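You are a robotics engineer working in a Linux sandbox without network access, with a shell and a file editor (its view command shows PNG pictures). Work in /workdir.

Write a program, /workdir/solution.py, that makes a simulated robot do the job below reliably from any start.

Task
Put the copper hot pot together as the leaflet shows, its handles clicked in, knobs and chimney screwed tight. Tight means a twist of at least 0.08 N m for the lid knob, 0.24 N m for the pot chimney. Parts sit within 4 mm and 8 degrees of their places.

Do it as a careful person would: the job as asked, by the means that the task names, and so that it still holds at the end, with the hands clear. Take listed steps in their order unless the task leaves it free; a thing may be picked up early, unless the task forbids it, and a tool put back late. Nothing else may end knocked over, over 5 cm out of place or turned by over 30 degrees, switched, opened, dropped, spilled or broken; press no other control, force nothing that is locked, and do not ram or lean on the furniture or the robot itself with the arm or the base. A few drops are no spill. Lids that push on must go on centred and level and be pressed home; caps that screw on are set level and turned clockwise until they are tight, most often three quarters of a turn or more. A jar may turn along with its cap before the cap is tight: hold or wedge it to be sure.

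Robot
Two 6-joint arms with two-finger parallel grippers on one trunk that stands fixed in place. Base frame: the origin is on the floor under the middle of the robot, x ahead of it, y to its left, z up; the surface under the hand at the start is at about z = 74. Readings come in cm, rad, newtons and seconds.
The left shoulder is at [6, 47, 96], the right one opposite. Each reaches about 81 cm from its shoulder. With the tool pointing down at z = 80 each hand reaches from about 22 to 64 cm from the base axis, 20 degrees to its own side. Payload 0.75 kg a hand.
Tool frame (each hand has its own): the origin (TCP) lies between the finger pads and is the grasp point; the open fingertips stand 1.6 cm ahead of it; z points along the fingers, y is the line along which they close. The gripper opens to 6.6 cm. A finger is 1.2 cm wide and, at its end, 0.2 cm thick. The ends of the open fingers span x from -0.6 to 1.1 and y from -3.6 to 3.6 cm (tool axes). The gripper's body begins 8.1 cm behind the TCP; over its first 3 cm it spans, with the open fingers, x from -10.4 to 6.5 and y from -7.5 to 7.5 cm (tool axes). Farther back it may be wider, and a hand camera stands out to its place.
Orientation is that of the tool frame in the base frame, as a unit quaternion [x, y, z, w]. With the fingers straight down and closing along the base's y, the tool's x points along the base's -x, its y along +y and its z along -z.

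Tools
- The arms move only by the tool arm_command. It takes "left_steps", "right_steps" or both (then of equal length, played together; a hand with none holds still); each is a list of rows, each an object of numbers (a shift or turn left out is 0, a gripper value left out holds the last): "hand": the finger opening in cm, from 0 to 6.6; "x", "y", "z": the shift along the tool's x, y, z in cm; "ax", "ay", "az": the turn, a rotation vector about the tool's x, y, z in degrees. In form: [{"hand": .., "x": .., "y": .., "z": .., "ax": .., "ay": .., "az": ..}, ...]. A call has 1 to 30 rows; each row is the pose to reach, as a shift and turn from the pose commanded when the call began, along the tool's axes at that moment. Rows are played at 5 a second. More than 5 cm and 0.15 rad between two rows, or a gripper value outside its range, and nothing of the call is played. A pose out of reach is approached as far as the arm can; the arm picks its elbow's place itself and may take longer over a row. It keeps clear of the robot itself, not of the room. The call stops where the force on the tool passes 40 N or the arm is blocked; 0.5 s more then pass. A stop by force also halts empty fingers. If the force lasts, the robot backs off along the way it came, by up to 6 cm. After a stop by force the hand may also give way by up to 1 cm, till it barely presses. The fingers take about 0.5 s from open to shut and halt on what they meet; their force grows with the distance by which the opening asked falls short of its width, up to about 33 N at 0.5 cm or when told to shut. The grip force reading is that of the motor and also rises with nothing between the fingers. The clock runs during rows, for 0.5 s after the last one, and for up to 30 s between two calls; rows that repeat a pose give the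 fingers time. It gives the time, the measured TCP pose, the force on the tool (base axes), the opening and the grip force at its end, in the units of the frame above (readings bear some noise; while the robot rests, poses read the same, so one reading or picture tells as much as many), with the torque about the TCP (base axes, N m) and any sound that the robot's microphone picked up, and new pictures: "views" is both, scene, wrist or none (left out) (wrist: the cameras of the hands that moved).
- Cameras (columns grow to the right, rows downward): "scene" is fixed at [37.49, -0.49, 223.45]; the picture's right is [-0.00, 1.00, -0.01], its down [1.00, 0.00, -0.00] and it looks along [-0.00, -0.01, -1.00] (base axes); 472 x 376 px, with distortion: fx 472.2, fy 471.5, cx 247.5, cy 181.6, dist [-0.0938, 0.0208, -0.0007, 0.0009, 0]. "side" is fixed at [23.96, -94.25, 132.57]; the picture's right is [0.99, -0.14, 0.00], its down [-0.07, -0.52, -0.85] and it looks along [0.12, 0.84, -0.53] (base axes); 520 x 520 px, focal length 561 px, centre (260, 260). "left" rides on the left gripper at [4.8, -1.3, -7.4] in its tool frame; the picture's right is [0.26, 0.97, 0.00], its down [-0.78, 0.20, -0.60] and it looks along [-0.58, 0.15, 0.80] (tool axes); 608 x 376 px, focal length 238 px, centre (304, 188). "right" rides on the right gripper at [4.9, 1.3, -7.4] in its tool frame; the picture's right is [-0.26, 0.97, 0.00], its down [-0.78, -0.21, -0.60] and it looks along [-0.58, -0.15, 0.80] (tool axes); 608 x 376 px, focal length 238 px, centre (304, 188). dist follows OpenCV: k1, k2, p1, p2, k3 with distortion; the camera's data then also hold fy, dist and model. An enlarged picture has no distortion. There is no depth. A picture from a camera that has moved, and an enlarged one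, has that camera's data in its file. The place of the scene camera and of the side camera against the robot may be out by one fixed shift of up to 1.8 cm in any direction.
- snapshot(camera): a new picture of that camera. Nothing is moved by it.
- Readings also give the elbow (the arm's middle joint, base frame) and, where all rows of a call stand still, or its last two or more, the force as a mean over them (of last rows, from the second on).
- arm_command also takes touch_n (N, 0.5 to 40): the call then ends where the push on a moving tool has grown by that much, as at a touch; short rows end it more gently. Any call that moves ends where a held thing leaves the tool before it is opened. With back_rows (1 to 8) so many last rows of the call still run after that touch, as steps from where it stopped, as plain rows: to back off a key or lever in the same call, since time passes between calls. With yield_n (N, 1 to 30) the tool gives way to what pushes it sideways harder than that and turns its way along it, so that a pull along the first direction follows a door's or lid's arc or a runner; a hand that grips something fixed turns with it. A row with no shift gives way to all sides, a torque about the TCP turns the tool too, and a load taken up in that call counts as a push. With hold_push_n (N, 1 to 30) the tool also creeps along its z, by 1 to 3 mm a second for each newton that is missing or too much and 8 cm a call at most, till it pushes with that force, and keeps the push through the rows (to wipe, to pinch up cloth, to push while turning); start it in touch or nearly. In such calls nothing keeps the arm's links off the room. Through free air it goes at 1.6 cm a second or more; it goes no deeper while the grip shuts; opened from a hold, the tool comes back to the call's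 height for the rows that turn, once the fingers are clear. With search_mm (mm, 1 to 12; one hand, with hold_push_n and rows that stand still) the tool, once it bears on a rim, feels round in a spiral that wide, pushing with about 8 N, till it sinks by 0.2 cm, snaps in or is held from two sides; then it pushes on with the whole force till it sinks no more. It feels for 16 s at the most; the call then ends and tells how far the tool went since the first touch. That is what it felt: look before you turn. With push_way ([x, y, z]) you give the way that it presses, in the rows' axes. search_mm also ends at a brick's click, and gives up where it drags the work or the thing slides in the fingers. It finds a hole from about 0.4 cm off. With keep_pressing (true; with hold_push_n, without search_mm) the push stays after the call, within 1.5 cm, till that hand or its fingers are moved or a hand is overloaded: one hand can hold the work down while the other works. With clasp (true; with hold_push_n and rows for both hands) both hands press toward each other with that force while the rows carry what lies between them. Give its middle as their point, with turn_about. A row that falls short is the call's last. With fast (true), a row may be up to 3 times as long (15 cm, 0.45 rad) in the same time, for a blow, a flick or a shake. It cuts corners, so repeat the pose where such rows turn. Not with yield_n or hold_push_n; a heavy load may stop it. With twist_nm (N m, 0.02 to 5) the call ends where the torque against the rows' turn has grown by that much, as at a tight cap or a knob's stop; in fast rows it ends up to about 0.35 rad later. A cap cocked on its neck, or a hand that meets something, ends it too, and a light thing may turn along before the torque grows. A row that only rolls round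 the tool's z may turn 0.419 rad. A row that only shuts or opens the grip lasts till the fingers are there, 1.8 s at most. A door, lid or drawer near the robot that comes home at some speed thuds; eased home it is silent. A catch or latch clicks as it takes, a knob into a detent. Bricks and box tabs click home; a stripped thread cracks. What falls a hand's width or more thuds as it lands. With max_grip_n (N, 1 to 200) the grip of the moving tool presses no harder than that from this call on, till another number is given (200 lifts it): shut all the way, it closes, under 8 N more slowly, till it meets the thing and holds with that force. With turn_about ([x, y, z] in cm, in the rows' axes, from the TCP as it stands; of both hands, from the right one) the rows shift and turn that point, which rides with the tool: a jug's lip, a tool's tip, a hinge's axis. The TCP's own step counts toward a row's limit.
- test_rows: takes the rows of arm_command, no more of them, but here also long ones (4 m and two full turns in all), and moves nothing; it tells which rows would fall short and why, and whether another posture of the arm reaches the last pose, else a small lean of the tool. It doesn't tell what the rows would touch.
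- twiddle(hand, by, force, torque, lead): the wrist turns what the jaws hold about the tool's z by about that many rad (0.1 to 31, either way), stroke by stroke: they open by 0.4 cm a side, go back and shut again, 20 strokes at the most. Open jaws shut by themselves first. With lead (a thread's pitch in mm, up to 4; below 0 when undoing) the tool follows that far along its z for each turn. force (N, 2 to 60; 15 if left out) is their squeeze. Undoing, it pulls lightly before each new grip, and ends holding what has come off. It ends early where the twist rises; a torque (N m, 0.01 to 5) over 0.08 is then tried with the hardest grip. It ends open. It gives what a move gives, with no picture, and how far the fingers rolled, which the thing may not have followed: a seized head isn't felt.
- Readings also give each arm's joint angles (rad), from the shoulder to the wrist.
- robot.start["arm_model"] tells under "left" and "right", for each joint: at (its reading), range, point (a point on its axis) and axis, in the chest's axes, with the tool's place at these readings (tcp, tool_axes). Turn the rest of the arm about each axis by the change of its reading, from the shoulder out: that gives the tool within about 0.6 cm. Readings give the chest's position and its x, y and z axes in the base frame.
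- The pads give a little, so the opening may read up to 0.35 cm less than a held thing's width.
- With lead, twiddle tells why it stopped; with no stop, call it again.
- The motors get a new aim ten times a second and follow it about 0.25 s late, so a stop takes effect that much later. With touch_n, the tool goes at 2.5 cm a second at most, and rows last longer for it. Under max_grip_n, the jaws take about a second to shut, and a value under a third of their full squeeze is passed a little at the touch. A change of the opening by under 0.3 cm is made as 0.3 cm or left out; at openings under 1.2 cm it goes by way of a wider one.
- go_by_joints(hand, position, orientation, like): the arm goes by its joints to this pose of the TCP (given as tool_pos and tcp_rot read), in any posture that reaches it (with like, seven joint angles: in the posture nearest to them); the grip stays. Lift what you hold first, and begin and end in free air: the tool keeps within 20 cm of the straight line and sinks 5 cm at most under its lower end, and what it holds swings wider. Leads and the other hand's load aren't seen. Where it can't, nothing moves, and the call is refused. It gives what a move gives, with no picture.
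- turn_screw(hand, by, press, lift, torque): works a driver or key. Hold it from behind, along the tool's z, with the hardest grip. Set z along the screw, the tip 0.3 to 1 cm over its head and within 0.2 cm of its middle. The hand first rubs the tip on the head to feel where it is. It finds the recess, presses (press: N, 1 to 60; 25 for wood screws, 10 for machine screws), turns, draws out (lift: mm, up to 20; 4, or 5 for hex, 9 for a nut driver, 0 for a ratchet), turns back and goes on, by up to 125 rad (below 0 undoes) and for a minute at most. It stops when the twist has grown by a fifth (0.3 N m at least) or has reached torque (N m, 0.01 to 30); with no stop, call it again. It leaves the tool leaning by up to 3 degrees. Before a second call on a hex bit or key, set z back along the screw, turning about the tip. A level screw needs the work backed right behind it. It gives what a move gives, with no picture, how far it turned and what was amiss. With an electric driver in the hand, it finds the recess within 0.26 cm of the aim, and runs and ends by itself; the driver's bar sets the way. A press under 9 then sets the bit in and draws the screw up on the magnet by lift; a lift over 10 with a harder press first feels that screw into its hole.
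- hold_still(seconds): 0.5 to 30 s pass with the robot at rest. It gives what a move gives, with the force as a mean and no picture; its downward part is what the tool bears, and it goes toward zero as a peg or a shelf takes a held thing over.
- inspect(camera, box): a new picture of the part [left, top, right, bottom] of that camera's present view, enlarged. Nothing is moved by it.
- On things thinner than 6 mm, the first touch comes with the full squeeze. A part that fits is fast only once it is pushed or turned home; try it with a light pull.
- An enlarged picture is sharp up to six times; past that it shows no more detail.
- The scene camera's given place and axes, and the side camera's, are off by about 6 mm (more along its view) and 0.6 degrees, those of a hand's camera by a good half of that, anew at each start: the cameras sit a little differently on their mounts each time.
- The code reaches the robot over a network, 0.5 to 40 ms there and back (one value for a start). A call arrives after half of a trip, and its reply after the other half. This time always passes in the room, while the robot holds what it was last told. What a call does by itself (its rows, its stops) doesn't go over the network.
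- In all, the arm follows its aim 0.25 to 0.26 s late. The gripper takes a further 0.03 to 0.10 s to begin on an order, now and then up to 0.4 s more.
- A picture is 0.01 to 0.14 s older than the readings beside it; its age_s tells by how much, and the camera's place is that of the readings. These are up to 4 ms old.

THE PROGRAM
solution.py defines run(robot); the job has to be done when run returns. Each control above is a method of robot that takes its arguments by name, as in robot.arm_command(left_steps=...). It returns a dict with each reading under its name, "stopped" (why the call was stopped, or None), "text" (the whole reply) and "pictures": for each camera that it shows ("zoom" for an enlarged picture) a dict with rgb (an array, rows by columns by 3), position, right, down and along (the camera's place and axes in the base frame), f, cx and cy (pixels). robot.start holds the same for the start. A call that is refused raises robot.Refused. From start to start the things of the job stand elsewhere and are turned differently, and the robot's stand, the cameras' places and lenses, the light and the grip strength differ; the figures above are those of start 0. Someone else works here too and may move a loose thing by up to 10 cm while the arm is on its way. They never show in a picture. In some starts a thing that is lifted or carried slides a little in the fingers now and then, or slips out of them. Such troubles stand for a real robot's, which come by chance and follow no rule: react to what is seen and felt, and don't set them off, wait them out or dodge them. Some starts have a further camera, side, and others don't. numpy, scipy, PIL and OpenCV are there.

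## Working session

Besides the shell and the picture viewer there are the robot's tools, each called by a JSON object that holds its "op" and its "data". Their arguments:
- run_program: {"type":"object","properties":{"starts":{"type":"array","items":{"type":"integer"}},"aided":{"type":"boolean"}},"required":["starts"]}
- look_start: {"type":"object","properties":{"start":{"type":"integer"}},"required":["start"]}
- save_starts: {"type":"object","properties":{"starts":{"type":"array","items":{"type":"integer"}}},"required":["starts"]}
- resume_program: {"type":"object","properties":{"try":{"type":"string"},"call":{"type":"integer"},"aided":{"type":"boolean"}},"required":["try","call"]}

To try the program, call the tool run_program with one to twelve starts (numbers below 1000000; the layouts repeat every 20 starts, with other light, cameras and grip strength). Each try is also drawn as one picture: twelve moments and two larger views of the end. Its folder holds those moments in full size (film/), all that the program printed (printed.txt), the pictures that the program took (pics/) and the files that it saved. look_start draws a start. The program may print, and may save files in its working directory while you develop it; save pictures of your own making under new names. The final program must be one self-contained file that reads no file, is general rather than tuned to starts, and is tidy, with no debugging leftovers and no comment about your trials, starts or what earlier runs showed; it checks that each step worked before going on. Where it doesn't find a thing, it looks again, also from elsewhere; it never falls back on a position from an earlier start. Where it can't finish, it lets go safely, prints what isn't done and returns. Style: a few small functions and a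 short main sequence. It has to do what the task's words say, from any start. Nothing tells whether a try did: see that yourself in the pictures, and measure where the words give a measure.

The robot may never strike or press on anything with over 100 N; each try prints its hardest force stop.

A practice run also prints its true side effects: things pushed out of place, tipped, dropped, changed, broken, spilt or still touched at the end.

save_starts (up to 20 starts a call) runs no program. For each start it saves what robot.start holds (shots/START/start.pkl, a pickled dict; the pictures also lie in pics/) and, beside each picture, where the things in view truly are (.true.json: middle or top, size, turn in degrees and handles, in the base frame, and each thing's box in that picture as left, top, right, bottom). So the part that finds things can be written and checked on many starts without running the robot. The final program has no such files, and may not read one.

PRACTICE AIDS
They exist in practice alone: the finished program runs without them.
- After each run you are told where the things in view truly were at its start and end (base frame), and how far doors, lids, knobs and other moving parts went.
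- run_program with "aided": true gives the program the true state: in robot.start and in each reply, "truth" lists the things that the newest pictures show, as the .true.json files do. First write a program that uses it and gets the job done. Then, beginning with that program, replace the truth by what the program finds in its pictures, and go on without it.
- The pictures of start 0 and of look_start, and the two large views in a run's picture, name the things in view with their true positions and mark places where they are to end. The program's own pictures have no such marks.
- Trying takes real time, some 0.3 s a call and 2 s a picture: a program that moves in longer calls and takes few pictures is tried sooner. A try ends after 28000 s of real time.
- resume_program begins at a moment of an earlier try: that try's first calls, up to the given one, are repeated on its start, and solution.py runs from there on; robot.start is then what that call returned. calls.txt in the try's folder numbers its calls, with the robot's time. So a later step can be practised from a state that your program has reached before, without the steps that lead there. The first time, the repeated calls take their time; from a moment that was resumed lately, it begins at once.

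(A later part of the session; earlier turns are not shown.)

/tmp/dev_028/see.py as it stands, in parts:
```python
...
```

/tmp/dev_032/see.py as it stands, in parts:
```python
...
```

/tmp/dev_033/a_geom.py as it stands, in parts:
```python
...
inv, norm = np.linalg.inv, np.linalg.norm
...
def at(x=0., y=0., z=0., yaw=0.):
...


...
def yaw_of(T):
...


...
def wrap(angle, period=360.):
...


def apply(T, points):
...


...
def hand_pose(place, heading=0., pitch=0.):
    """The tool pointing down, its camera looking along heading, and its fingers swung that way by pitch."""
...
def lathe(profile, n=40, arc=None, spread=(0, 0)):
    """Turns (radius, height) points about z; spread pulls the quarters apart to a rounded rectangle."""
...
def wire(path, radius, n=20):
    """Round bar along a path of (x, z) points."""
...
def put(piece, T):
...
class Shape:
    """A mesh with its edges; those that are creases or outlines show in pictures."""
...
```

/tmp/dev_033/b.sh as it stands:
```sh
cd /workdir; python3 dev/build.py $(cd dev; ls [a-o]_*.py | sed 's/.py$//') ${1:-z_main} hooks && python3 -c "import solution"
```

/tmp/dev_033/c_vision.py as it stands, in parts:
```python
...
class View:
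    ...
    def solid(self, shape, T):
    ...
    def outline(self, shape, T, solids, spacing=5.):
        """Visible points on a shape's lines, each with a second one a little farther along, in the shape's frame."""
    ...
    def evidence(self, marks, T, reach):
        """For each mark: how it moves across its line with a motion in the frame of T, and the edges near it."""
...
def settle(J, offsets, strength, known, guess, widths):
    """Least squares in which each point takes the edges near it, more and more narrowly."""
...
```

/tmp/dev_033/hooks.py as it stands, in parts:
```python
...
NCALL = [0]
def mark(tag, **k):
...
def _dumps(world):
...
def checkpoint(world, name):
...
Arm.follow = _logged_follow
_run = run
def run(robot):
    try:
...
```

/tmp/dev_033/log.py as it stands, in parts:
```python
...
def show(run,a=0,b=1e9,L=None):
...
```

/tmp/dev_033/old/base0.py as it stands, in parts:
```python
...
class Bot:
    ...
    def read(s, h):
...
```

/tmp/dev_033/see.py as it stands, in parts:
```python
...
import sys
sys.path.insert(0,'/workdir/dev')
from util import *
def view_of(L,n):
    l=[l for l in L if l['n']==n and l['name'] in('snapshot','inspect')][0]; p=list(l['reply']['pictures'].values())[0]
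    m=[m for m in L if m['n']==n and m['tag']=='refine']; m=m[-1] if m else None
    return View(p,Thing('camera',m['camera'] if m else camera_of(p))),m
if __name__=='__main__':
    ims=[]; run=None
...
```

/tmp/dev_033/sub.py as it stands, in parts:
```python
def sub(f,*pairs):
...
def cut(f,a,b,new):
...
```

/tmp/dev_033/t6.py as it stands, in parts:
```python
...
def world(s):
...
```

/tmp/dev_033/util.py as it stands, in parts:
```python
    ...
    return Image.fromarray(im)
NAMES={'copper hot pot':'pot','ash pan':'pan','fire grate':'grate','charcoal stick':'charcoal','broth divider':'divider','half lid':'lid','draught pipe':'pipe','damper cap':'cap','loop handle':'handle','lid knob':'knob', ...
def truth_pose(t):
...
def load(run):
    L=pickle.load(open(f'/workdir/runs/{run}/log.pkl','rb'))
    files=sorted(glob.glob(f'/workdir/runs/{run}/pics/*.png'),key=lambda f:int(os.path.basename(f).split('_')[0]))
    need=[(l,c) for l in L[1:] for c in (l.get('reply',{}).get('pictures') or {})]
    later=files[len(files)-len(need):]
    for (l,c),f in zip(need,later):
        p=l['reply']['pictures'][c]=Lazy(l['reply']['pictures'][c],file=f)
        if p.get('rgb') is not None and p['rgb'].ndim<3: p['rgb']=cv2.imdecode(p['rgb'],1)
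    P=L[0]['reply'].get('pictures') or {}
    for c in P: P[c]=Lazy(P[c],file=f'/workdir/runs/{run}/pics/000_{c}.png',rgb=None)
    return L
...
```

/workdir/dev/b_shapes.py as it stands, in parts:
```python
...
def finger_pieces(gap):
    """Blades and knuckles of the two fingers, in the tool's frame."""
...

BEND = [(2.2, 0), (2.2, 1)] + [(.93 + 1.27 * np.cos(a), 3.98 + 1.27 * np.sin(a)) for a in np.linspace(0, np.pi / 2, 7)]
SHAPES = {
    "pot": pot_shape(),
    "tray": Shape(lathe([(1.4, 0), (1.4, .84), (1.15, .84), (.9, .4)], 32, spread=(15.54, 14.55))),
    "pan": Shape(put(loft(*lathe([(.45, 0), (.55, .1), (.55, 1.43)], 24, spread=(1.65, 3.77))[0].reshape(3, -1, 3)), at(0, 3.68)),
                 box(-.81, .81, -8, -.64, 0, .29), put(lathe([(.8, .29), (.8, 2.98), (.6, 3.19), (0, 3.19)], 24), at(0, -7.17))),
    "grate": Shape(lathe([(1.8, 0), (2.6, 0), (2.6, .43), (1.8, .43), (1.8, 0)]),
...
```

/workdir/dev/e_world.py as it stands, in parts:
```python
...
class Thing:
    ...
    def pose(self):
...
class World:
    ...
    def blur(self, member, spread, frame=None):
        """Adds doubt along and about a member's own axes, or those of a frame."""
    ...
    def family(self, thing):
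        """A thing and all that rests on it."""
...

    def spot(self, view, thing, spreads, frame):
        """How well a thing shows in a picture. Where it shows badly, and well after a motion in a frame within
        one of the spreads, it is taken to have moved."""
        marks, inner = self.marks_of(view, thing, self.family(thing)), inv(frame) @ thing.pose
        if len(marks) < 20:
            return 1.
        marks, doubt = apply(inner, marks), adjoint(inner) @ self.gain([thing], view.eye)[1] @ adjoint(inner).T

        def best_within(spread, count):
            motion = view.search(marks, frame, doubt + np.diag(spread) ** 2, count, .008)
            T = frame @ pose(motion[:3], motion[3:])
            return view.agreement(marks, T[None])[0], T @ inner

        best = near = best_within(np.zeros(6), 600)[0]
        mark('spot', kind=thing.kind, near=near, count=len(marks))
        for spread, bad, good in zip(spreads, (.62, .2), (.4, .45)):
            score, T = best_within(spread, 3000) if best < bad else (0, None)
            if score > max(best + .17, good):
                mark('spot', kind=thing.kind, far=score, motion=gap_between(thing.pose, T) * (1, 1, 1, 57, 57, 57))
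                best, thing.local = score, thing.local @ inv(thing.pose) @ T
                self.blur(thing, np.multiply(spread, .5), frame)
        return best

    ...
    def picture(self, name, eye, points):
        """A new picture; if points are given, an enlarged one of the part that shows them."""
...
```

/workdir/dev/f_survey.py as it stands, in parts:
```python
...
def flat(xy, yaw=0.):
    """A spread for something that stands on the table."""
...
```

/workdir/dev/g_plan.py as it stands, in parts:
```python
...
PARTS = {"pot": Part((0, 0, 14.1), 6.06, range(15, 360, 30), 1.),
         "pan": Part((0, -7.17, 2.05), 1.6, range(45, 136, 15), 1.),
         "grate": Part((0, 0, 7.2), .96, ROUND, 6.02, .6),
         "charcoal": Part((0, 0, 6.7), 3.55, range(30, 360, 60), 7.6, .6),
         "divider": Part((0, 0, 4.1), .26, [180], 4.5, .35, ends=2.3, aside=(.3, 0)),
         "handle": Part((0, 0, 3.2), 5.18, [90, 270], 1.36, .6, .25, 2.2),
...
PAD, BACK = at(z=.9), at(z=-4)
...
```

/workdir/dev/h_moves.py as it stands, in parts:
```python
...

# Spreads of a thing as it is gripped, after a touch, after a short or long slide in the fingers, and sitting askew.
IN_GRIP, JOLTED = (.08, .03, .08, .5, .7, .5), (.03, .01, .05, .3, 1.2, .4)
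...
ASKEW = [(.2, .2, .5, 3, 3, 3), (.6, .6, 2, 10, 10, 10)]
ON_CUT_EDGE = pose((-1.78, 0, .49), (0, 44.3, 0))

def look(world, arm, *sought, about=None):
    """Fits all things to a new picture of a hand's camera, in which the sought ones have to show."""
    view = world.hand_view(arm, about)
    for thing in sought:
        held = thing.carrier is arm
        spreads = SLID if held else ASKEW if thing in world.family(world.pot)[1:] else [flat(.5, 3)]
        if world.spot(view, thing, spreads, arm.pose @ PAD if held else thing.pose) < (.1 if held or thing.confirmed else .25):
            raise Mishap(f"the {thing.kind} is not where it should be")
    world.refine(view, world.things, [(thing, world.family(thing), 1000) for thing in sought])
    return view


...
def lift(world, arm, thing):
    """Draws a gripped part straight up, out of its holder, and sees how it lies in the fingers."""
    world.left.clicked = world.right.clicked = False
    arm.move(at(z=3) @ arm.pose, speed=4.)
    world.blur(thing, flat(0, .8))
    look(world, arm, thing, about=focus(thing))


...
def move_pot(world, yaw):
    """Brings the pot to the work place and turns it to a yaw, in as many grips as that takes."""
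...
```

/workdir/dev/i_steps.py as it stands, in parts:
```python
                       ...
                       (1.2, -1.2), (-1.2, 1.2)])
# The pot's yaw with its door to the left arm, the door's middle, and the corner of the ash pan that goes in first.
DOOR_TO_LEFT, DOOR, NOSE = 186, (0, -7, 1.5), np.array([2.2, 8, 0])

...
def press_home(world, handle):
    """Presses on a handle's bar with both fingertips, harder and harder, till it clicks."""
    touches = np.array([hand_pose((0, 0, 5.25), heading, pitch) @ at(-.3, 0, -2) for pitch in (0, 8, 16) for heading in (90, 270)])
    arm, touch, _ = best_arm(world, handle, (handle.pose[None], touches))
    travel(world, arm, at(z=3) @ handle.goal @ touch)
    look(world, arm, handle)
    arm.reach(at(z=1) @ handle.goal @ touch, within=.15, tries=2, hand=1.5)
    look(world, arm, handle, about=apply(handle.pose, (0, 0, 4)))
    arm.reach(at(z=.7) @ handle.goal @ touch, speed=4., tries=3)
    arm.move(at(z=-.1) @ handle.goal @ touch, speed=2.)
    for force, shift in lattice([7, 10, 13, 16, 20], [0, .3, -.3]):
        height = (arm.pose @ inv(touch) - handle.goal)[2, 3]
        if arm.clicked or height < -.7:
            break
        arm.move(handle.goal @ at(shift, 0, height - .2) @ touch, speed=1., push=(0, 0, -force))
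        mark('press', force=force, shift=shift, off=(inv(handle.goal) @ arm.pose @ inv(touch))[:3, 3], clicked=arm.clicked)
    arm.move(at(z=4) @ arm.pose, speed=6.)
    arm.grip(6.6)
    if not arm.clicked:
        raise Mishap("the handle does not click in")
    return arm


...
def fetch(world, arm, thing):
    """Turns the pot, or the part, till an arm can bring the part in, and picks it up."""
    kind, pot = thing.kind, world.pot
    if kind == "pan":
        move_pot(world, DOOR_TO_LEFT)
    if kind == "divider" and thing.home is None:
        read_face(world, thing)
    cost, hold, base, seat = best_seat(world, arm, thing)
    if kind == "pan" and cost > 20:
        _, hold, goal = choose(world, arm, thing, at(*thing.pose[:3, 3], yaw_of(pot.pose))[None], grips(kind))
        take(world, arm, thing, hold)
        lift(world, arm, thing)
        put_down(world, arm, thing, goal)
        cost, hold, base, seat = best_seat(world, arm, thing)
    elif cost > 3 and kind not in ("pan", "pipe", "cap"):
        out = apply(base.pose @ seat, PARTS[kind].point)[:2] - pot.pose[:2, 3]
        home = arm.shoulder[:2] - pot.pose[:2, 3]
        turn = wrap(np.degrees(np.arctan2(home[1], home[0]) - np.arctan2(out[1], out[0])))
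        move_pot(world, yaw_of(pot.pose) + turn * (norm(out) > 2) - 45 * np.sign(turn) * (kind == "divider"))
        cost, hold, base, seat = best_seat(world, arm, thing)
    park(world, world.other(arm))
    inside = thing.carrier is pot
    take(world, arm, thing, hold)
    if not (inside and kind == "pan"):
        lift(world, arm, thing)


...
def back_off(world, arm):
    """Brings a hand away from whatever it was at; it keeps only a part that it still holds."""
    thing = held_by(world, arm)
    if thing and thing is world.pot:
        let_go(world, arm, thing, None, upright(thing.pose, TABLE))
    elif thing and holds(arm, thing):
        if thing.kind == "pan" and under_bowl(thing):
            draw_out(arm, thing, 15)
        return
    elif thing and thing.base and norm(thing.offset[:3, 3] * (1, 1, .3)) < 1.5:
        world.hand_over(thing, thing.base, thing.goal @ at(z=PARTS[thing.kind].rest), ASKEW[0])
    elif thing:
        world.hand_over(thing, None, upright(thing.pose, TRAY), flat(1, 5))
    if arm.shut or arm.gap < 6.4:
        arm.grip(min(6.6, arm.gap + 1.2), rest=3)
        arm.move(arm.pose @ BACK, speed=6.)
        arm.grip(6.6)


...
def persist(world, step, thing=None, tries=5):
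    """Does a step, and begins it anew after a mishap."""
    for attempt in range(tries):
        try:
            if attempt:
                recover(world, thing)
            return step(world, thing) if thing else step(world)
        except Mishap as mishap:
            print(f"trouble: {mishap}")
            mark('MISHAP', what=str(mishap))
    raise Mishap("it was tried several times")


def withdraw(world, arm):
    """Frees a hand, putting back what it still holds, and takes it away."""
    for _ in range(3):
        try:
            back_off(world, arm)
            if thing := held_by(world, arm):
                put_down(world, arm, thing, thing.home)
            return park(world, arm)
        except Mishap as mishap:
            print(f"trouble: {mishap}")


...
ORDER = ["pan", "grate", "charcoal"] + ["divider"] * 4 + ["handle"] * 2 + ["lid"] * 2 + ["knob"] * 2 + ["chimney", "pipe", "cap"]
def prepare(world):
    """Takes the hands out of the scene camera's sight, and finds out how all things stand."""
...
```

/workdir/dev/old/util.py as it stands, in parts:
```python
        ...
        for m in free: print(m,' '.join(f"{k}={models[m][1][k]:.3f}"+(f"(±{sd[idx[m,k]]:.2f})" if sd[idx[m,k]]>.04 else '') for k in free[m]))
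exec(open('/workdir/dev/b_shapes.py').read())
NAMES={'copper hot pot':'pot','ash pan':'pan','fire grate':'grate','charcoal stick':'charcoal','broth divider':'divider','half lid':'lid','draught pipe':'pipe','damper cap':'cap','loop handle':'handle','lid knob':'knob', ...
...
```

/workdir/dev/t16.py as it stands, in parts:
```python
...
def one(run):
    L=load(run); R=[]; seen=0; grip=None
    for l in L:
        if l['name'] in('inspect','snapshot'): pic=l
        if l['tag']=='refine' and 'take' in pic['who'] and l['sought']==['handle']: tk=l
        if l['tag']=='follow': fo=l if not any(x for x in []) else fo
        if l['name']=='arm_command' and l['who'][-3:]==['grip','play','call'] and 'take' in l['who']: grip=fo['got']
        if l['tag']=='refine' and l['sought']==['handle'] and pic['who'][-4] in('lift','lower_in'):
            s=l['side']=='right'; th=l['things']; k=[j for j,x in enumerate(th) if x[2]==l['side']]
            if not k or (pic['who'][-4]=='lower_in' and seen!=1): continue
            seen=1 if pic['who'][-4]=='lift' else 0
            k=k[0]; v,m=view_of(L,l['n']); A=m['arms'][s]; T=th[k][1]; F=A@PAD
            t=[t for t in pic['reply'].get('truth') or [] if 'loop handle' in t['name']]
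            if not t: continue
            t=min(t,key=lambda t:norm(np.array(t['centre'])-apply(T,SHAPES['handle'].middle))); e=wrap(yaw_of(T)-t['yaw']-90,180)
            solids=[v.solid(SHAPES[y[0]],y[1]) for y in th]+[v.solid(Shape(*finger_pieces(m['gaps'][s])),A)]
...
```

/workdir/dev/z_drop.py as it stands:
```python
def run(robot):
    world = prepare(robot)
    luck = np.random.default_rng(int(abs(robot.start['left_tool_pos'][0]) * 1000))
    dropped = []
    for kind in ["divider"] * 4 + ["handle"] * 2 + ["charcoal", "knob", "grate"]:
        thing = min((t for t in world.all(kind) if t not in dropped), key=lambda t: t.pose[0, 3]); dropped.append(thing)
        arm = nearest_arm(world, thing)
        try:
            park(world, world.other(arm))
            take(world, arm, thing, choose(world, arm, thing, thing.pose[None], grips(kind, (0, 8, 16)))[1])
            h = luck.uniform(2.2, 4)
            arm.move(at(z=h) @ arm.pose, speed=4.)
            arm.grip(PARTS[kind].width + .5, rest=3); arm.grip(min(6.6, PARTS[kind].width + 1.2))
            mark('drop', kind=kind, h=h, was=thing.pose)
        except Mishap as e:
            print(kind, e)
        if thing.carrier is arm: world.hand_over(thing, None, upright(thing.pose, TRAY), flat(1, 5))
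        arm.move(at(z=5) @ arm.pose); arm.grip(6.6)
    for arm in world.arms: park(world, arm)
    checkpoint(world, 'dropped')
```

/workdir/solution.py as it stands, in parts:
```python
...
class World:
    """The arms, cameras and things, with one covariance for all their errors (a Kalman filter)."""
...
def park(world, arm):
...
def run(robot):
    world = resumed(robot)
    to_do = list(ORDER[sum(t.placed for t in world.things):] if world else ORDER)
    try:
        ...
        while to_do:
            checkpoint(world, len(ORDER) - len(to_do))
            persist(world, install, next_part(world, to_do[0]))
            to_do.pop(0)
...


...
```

View /workdir/pics/m.png

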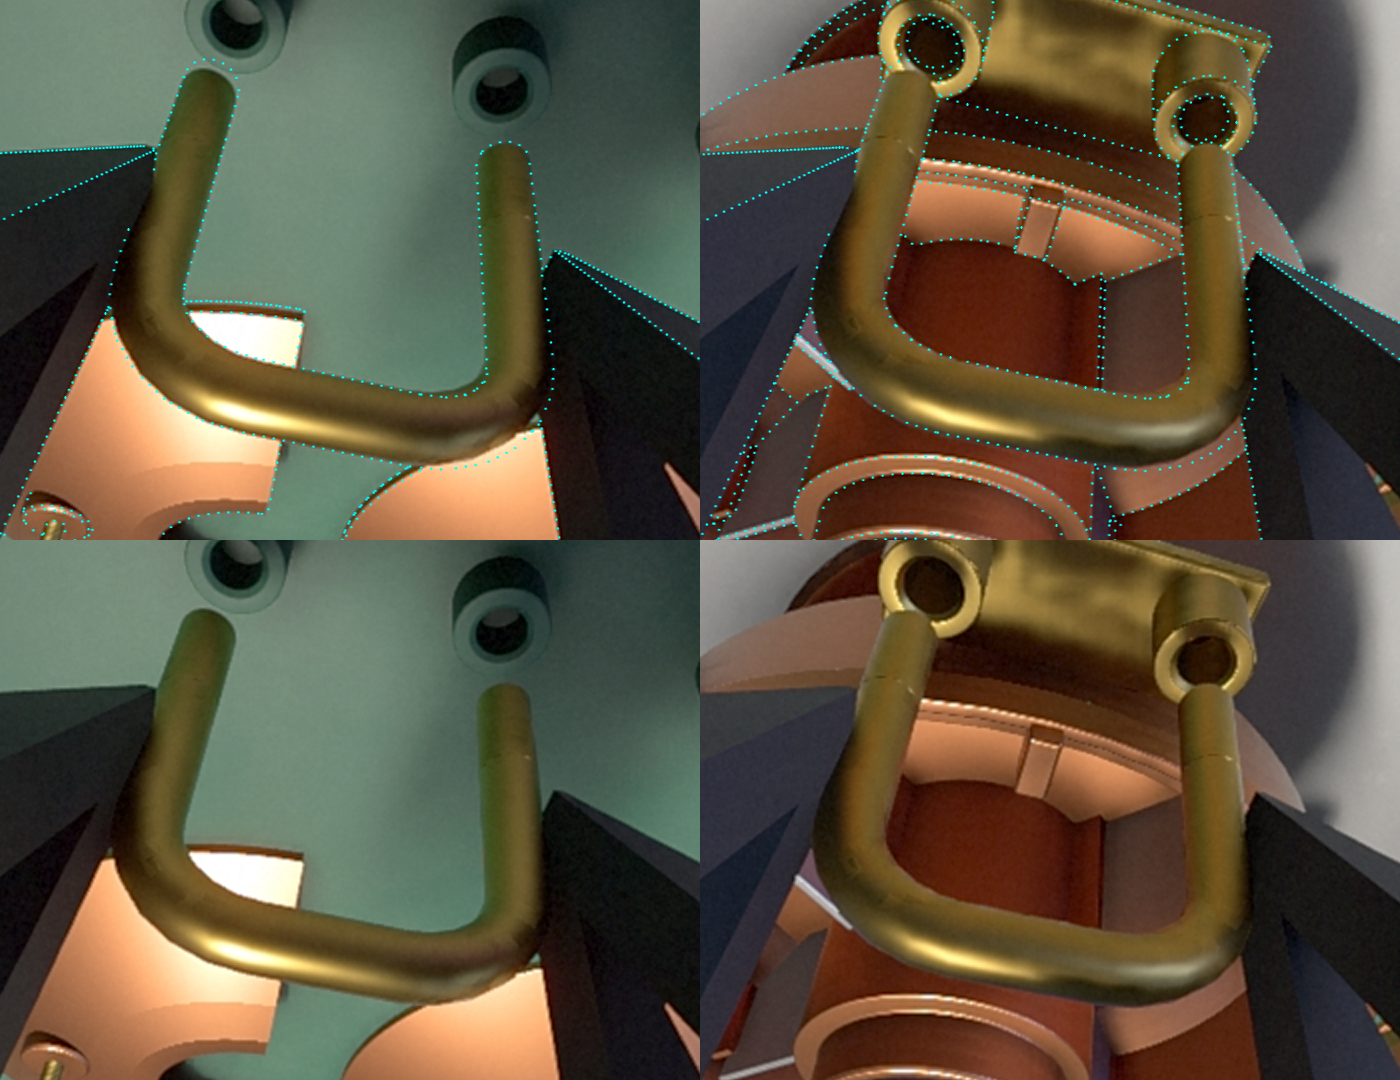

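```bash
cd /workdir && grep -h -A12 '"loop handle"' shots/0/pics/*scene.true.json | tr -d ' \n' | cut -c1-400; echo; cat > dev/t17.py <<'E'
"""fits the handle's shape"""
import sys
sys.path.insert(0,'/workdir/dev')
from util import *
from see import view_of
from multiprocessing import Pool
def shape(R,H,r,rt,Rz=None,w=2.2):
    Rz=Rz or R; bend=[(w,1.4),(w,1.5)]+[(w-R+R*np.cos(a),H-Rz+Rz*np.sin(a)) for a in np.linspace(0,np.pi/2,9)]
    return Shape(wire(bend+[(-x,z) for x,z in bend[::-1]],r),*[put(lathe([(0,0),(rt,0),(rt,1.4)],20),at(s*w)) for s in(1,-1)])
def get(run):
    L=load(run); R=[]; seen=0
    for l in L:
        if l['name'] in('inspect','snapshot'): pic=l
        if l['tag']=='refine' and l['sought']==['handle'] and pic['who'][-4] in('lift','lower_in','take') and pic['name']=='inspect':
            s=l['side']=='right'; th=l['things']; A=l['arms'][s]; w=pic['who'][-4]
            k=min([j for j,x in enumerate(th) if x[0]=='handle'],key=lambda j:norm(th[j][1][:3,3]-A[:3,3]))
            if (w=='lower_in' and seen!=1): continue
            seen=1 if w=='lift' else 0
            v,m=view_of(L,l['n']); T=th[k][1]
            t=[t for t in pic['reply'].get('truth') or [] if 'loop handle' in t['name']]
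            if not t: continue
            t=min(t,key=lambda t:norm(np.array(t['centre'])-apply(T,SHAPES['handle'].middle)))
            if abs(wrap(yaw_of(T)-t['yaw']-90,180))<2.5: R.append((v,T,A,l['gaps'][s],t['yaw']+90,w))
    return R
def fit(item,sh):
    v,T,A,gap,yaw,w=item; F=A@PAD
    marks=apply(inv(F)@T,v.outline(sh,T,[v.solid(sh,T),v.solid(FING[round(gap,1)],A)],4.)); D=np.diag((.1,.05,.12,.5,.7,2))**2; x=np.zeros(6); G=F
    if w=='take': marks=marks[apply(inv(T)@F,marks[:,0])[:,2]>1.6]
    for reach in(6,3,3):
        J,o,st=v.evidence(marks,G,reach); mo,inf=settle(J,o,st,inv(D),-x,np.geomspace(reach/2,max(.7,reach/6),8)); x=x+mo; G=F@pose(x[:3],x[3:])
    J,o,st=v.evidence(marks,G,3); q=(st*np.exp(-.5*(o/.9)**2)).sum(1).mean()
    return q,wrap(yaw_of(G@inv(F)@T)-yaw,180),*x[:3]
def ev(p):
    sh=shape(*p) if p else SHAPES['handle']; return np.array([fit(i,sh) for i in I])
if __name__=='__main__':
    I=sum([get(r) for r in sorted(os.listdir('/workdir/runs')) if r[:3]=='036'],[]); FING={round(i[3],1):Shape(*finger_pieces(i[3])) for i in I}
    held=np.array([i[5]!='take' for i in I]); show=lambda p,o:print(np.array(p),'q %.3f'%o[:,0].mean(),'yaw %.2f %.2f'%(o[held,1].mean(),o[held,1].std()),o[held,2:].mean(0),o[~held,2:].mean(0),flush=True)
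    print(len(I)); show([],ev(None)); p=[1.4,5.25,.39,.37,1.4]; best=ev(p); show(p,best)
    with Pool(2) as P:
        for steps in([.15,.08,.02,.03,.15],[.1,.05,.01,.02,.1],[.05,.03,.01,.01,.05]):
            for k,s in enumerate(steps):
                for _ in range(3):
                    c=[p[:k]+[p[k]+d]+p[k+1:] for d in(s,-s)]; o=P.map(ev,c); j=np.argmax([x[:,0].mean() for x in o])
                    if o[j][:,0].mean()<=best[:,0].mean(): break
                    p,best=c[j],o[j]
            show(p,best)
E
time python3 dev/t17.py
```

```text
{"time_s":0.0,"things":[{"name":"copperhotpot","centre":[44.5,-8.0,81.2],"size":[24.6,20.8,14.5],"yaw":-90.0,"tilt":0,"foot_top_z":[74.0,88.5],"box":[179,174,261,245]},{"name":"ashpan","centre":[27.5,16.5,76.0],"size":[4.4,16.0,3.2],"yaw":-180.0,"tilt":0,"foot_top_z":[74.4,77.6],"box":[274,150,326,160]},{"name":"firegrate","centre":[34.2,-31.0,78.5],"size":[4.9,5.2,8.2],"yaw":-93.0,"tilt":0,"foot_

72
[] q 0.512 yaw -0.62 0.64 [-0.02  0.    0.02] [-0.04 -0.    0.07]
[1.4  5.25 0.39 0.37 1.4 ] q 0.536 yaw -0.22 0.47 [-0.02 -0.01  0.  ] [-0.02 -0.01  0.03]
[1.4  5.17 0.39 0.37 1.4 ] q 0.545 yaw -0.21 0.45 [-0.02 -0.01 -0.06] [-0.03 -0.01 -0.02]
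[1.4  5.17 0.39 0.35 1.4 ] q 0.546 yaw -0.24 0.44 [-0.02 -0.01 -0.06] [-0.03 -0.01 -0.02]
[1.4  5.17 0.39 0.36 1.4 ] q 0.550 yaw -0.23 0.44 [-0.02 -0.01 -0.06] [-0.03 -0.01 -0.02]
real	0m19.988s
user	0m31.187s
sys	0m0.926s
```

```bash
cd /workdir && cat > dev/npeck.py <<'E'
import sys
sys.path.insert(0,'/workdir/dev')
from util import *
import collections
D=collections.defaultdict(list)
for r in sorted(os.listdir('/workdir/runs')):
    if r[:3] not in sys.argv[1].split(','): continue
    L=pickle.load(open(f'/workdir/runs/{r}/log.pkl','rb')); n=0; k=0
    for l in L:
        if l['tag']=='checkpoint': k=l['label']; n=0
        if l['tag']=='peck':
            n+=1
            if l['down']: D[k].append(n); n=0
for k in sorted(D): print(k,ORDER[k],''.join(map(str,D[k])))
E
python3 dev/npeck.py 035,036; python3 dev/bias.py 036 | cut -c1-170 | head -30
```

```text
1 grate 111111111151121111111111
2 charcoal 112111131111111111111111
3 divider 111111111111111111111111
4 divider 424411131112142113111111
5 divider 112111111111111111111111
6 divider 61111111111113111113112
7 handle 13132112212514111111322
8 handle 1111111111111111111111
9 lid 1111211211111111114111
10 lid 1111111111111111311311
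11 knob 1111111111111111111221
12 knob 1111111111111111111111
13 chimney 1111111111111211111111
14 pipe 1111111111111111111111
15 cap 1111311111111111111111
grate     n12 first-try fails 1 mean [ 0.36  0.23 -0.24] sd [0.34 0.81 0.2 ]
charcoal  n12 first-try fails 0 mean [ 0.24 -0.11  0.21] sd [0.76 0.81 0.24]
divider   n48 first-try fails 6 mean [ 1.23 -0.05 -0.82] sd [1.05 0.64 0.84]
handle    n24 first-try fails 6 mean [-0.17 -0.06 -0.67] sd [0.61 0.73 0.88]
lid       n22 first-try fails 3 mean [-0.02 -0.22 -6.52] sd [0.66 0.74 0.57]
knob      n22 first-try fails 2 mean [ 0.91  0.16 -0.97] sd [0.77 0.52 0.82]
pipe      n11 first-try fails 0 mean [-0.14  0.12 -0.82] sd [0.76 1.05 0.58]
cap       n11 first-try fails 0 mean [ 0.21 -0.3  -0.72] sd [0.67 1.3  0.8 ]
```

```bash
cd /workdir && cp -r dev /tmp/dev_036 && cat dev/sub.py && python3 - <<'E'
import sys; sys.path.insert(0,'dev')
from sub import *
sub('b_shapes','''[(.93 + 1.27 * np.cos(a), 3.98 + 1.27 * np.sin(a)) for a in np.linspace(0, np.pi / 2, 7)]''','''[(.8 + 1.4 * np.cos(a), 3.77 + 1.4 * np.sin(a)) for a in np.linspace(0, np.pi / 2, 9)]''')
E
grep -n "BEND =" dev/b_shapes.py
```

```text
def sub(f,*pairs):
    s=open('/workdir/dev/'+f).read()
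    for a,b in zip(pairs[::2],pairs[1::2]):
        assert s.count(a)==1,(f,a,s.count(a)); s=s.replace(a,b)
    open('/workdir/dev/'+f,'w').write(s)
def cut(f,a,b,new):
    s=open('/workdir/dev/'+f).read(); assert s.count(a)==1,(f,a); i=s.index(a); j=s.index(b,i+1) if b else len(s)
    open('/workdir/dev/'+f,'w').write(s[:i]+new+s[j:])
32:BEND = [(2.2, 0), (2.2, 1)] + [(.93 + 1.27 * np.cos(a), 3.98 + 1.27 * np.sin(a)) for a in np.linspace(0, np.pi / 2, 7)]Traceback (most recent call last):
  File "<stdin>", line 3, in <module>
  File "/workdir/dev/sub.py", line 2, in sub
    s=open('/workdir/dev/'+f).read()
      ~~~~^^^^^^^^^^^^^^^^^^^
FileNotFoundError: [Errno 2] No such file or directory: '/workdir/dev/b_shapes'
```

```bash
cd /workdir && python3 - <<'E'
import sys; sys.path.insert(0,'dev')
from sub import *
sub('b_shapes.py','''[(.93 + 1.27 * np.cos(a), 3.98 + 1.27 * np.sin(a)) for a in np.linspace(0, np.pi / 2, 7)]''','''[(.8 + 1.4 * np.cos(a), 3.77 + 1.4 * np.sin(a)) for a in np.linspace(0, np.pi / 2, 9)]''')
sub('e_world.py','''    def spot(self, view, thing, spreads, frame):
        """How well a thing shows in a picture. Where it shows badly, and well after a motion in a frame within
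        one of the spreads, it is taken to have moved."""''','''    def spot(self, view, thing, upsets, frame):
        """How well a thing shows in a picture. Where it shows much better after one of the upsets (motions in a
        frame), it is taken to have moved."""''',
'''        for spread, bad, good in zip(spreads, (.62, .2), (.4, .45)):
            score, T = best_within(spread, 3000) if best < bad else (0, None)
            if score > max(best + .17, good):''','''        for spread, bad, gain in upsets:
            score, T = best_within(spread, 3000) if best < bad else (0, None)
            if score > max(best + gain, .42):''',
'''best = near = best_within(np.zeros(6), 600)[0]
        mark('spot', kind=thing.kind, near=near, count=len(marks))''','''best = best_within(np.zeros(6), 600)[0]
        mark('spot', kind=thing.kind, near=best, count=len(marks))''')
cut('h_moves.py','# Spreads of a thing as it is gripped','ON_CUT_EDGE =','''# Spreads of a thing as it is gripped, and after a touch.
IN_GRIP, JOLTED = (.08, .03, .08, .5, .7, .5), (.03, .01, .05, .3, 1.2, .4)
# Upsets: the spread of a motion, the score below which it is looked for, and the gain in score that proves it.
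# A part may slide in the fingers, a handle also swing between them; a seated one may sit askew, a loose one be nudged.
SLID = [((.3, .02, .4, 2, 4, 1), .62, .17), ((.5, .02, .8, 4, 15, 5), .2, .25)]
SWUNG = [((.3, .02, .4, 2, 6, 4), 1., .06), ((.5, .02, .8, 4, 15, 5), .5, .1)]
ASKEW = [((.2, .2, .5, 3, 3, 3), .62, .17), ((.6, .6, 2, 10, 10, 10), .2, .25)]
NUDGED = [(flat(.5, 3), .62, .17)]
''')
sub('h_moves.py','''        held = thing.carrier is arm
        spreads = SLID if held else ASKEW if thing in world.family(world.pot)[1:] else [flat(.5, 3)]
        if world.spot(view, thing, spreads, arm.pose @ PAD if held else thing.pose) < (.1 if held or thing.confirmed else .25):
''','''        if thing.carrier is arm:
            score = world.spot(view, thing, SWUNG if thing.kind == "handle" else SLID, arm.pose @ PAD)
        else:
            score = world.spot(view, thing, ASKEW if thing in world.family(world.pot)[1:] else NUDGED, thing.pose)
        if score < (.1 if thing.carrier is arm or thing.confirmed else .25):
''',
'''thing.goal @ at(z=PARTS[thing.kind].rest), ASKEW[0])''' if False else '''    world.blur(thing, flat(0, .8))
''','''    world.blur(thing, flat(0, 1.5 if thing.kind == "handle" else .8))
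''')
sub('i_steps.py','''at(z=PARTS[thing.kind].rest), ASKEW[0])''','''at(z=PARTS[thing.kind].rest), (.2, .2, .5, 3, 3, 3))''',
'hand_pose((0, 0, 5.25), heading','hand_pose((0, 0, 5.2), heading',
'''# The pot's yaw with its door to the left arm, the door's middle, and the corner of the ash pan that goes in first.
DOOR_TO_LEFT, DOOR, NOSE = 186, (0, -7, 1.5), np.array([2.2, 8, 0])''','''# The middle of the pot's door, and the corner of the ash pan that goes in first.
DOOR, NOSE = (0, -7, 1.5), np.array([2.2, 8, 0])''',
'move_pot(world, DOOR_TO_LEFT)','move_pot(world, 90 + 96 * np.sign(arm.shoulder[1]))')
E
grep -n "5\.25\|5\.64" dev/[a-i]_*.py; sed -n 1,200p dev/fake.py | head -40
```

```text
"""Kinematic smoke test: python3 dev/fake.py 0 1 2 (uses solution.py as built, no vision, no contact)."""
import os
os.environ['OMP_NUM_THREADS']='1'; os.environ['OPENBLAS_NUM_THREADS']='1'
import pickle,sys,time,numpy as np
sys.path[:0]=['/workdir','/workdir/dev']
import solution as S
import util as U
class Fake:
    class Refused(Exception): pass
    def __init__(s,n):
        s.n=n; s.start=pickle.load(open(f'/workdir/shots/{n}/start.pkl','rb')); s.A={h:S.Arm(s,h) for h in('left','right')}; s.r=dict(s.start); s.t=0; s.T={}; s.r['text']='click'; s.worst={}; s.calls=0
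    def put(s,h,T):
        a=s.A[h]; q,m=a.solve(T[None],a.q); a.q=q[0]; s.T[h]=T
        if m[0]>.05 or (abs(q[0,3:])>3.05).any() or q[0,4]>2.19: print('  LIMIT',h,q[0],m)
        s.r[h+'_tool_pos']=T[:3,3]; s.r[h+'_tcp_rot']=S.Rotation.from_matrix(T[:3,:3]).as_quat(); s.r[h+'_joint angles']=np.insert(q[0],2,0)
    def go_by_joints(s,hand,position,orientation,like):
        s.A[hand].q=np.array(like)[S.JOINTS]; s.put(hand,S.frame_of(S.Rotation.from_quat(orientation).as_matrix().T,position)); s.t+=2; return dict(s.r)
    def arm_command(s,**k):
        s.calls+=1
        for h in s.A:
            T0=P=s.T[h]
            for r in k.get(h+'_steps',[]):
                T=T0@S.pose([r.get(a,0) for a in 'xyz'],[r.get('a'+a,0) for a in 'xyz']); g=S.gap_between(P,T); P=T; s.t+=.2
                assert S.norm(g[:3])<5 and (S.norm(g[3:])<.15 or S.norm(g[:3])<1e-2 and S.norm(g[3:])<.419),g
                s.put(h,T)
                if 'hand' in r:
                    near=getattr(s,'taken',None)
                    s.r[h+'_finger_gap']=r['hand'] if r['hand']>0 else S.PARTS[near.kind].width
        s.t+=.5
        return dict(s.r)
def survey(w):
    o=pickle.load(open(f'/tmp/world{w.robot._r.n}.pkl','rb')); tt=U.truth_things(w.robot._r.n); w.robot._r.world=w; w.front=o.front
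    for t in o.things:
        T=t.pose; c=[T for n,T in tt if n==t.kind]
        if t.kind in('pot','divider'): T=S.at(*T[:3,3],S.yaw_of(min(c,key=lambda C:S.norm(C[:2,3]-T[:2,3]))))
        w.add(S.Thing(t.kind,S.upright(T,S.TABLE if t.kind in('pot','tray') else S.TRAY)),S.flat(.1,1))
    w.pot=w.all('pot')[0]
    for lid in w.all('lid'): w.add(S.Thing('stud',S.at(0,-6.46,.1),lid),S.flat(.02))
import itertools; CY=itertools.cycle([False,False,True])
class V:
```

```bash
cd /workdir && cp dev/z_main.py dev/z_resume.py && cat > dev/z_main.py <<'E'


def run(robot):
    world, to_do = World(robot), list(ORDER)
    try:
        prepare(world)
        while to_do:
            persist(world, install, next_part(world, to_do[0]))
            to_do.pop(0)
    except Exception as trouble:
        print(f"given up: {trouble}")
    for arm in world.arms:
        withdraw(world, arm)
    print(f"not done: {', '.join(to_do)}" if to_do else "the hot pot is put together")
E
python3 - <<'E'
import sys; sys.path.insert(0,'/workdir/dev')
from sub import *
sub('i_steps.py','''        except Mishap as mishap:
            print(f"trouble: {mishap}")
            mark('MISHAP', what=str(mishap))
''','''        except Exception as trouble:
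            print(f"trouble: {trouble}")
            mark('MISHAP', what=str(trouble) if isinstance(trouble, Mishap) else _tb.format_exc()[-300:])
''','''            return park(world, arm)
        except Mishap as mishap:
            print(f"trouble: {mishap}")
''','''            return park(world, arm)
        except Exception as trouble:
            print(f"trouble: {trouble}")
''')
sub('hooks.py','_run = run\n','''_next_part = next_part
def next_part(world, kind):
    n = sum(t.placed for t in world.things)
    open(f'world_{n}.pkl', 'wb').write(_pk.dumps((_dumps(world), None, NCALL[0], *world.robot.key))); mark('checkpoint', label=n)
    return _next_part(world, kind)
_run = run
''')
sub('z_resume.py','''            checkpoint(world, len(ORDER) - len(to_do))
''','')
E
cat > dev/final.py <<'E'
"""writes the clean solution.py"""
import glob,re
s=''.join(open(p).read() for p in sorted(glob.glob('/workdir/dev/[a-o]_*.py'))+['/workdir/dev/z_main.py'])
s=''.join(l for l in s.splitlines(True) if not re.match(r"\s*mark\(",l))
open('/workdir/solution.py','w').write(s)
E
python3 dev/final.py && python3 -m pyflakes solution.py 2>&1 | head; python3 -c "import solution"; wc solution.py; bash dev/b.sh && timeout 500 python3 dev/fake.py 0 4 2>&1 | tail -8 | cut -c1-200
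```

```text
python3.13: No module named pyflakes
 1701 10911 85123 solution.py
0 r:pot/8 l:pan/31 r:gra/0 r:cha/0 r:div/0 r:div/0 r:div/0 r:pot/0 r:div/0 l:han/16 r:pot/0 l:han/0 l:lid/24 r:pot/0 l:lid/8 l:kno/0 r:pot/0 l:kno/0 r:chi/0 r:pip/0 r:cap/0 the hot pot is put together
t 875 calls 508 cpu 13
4 r:pot/16 l:pan/0 l:pan/31 r:gra/8 r:cha/0 r:div/0 r:div/0 r:div/0 r:pot/0 r:div/0 l:han/0 r:pot/0 l:han/0 l:lid/16 l:lid/16 r:pot/0 l:kno/0 r:pot/0 l:kno/0 r:chi/0 r:pip/8 r:cap/8 the hot pot is put
t 922 calls 548 cpu 16
```

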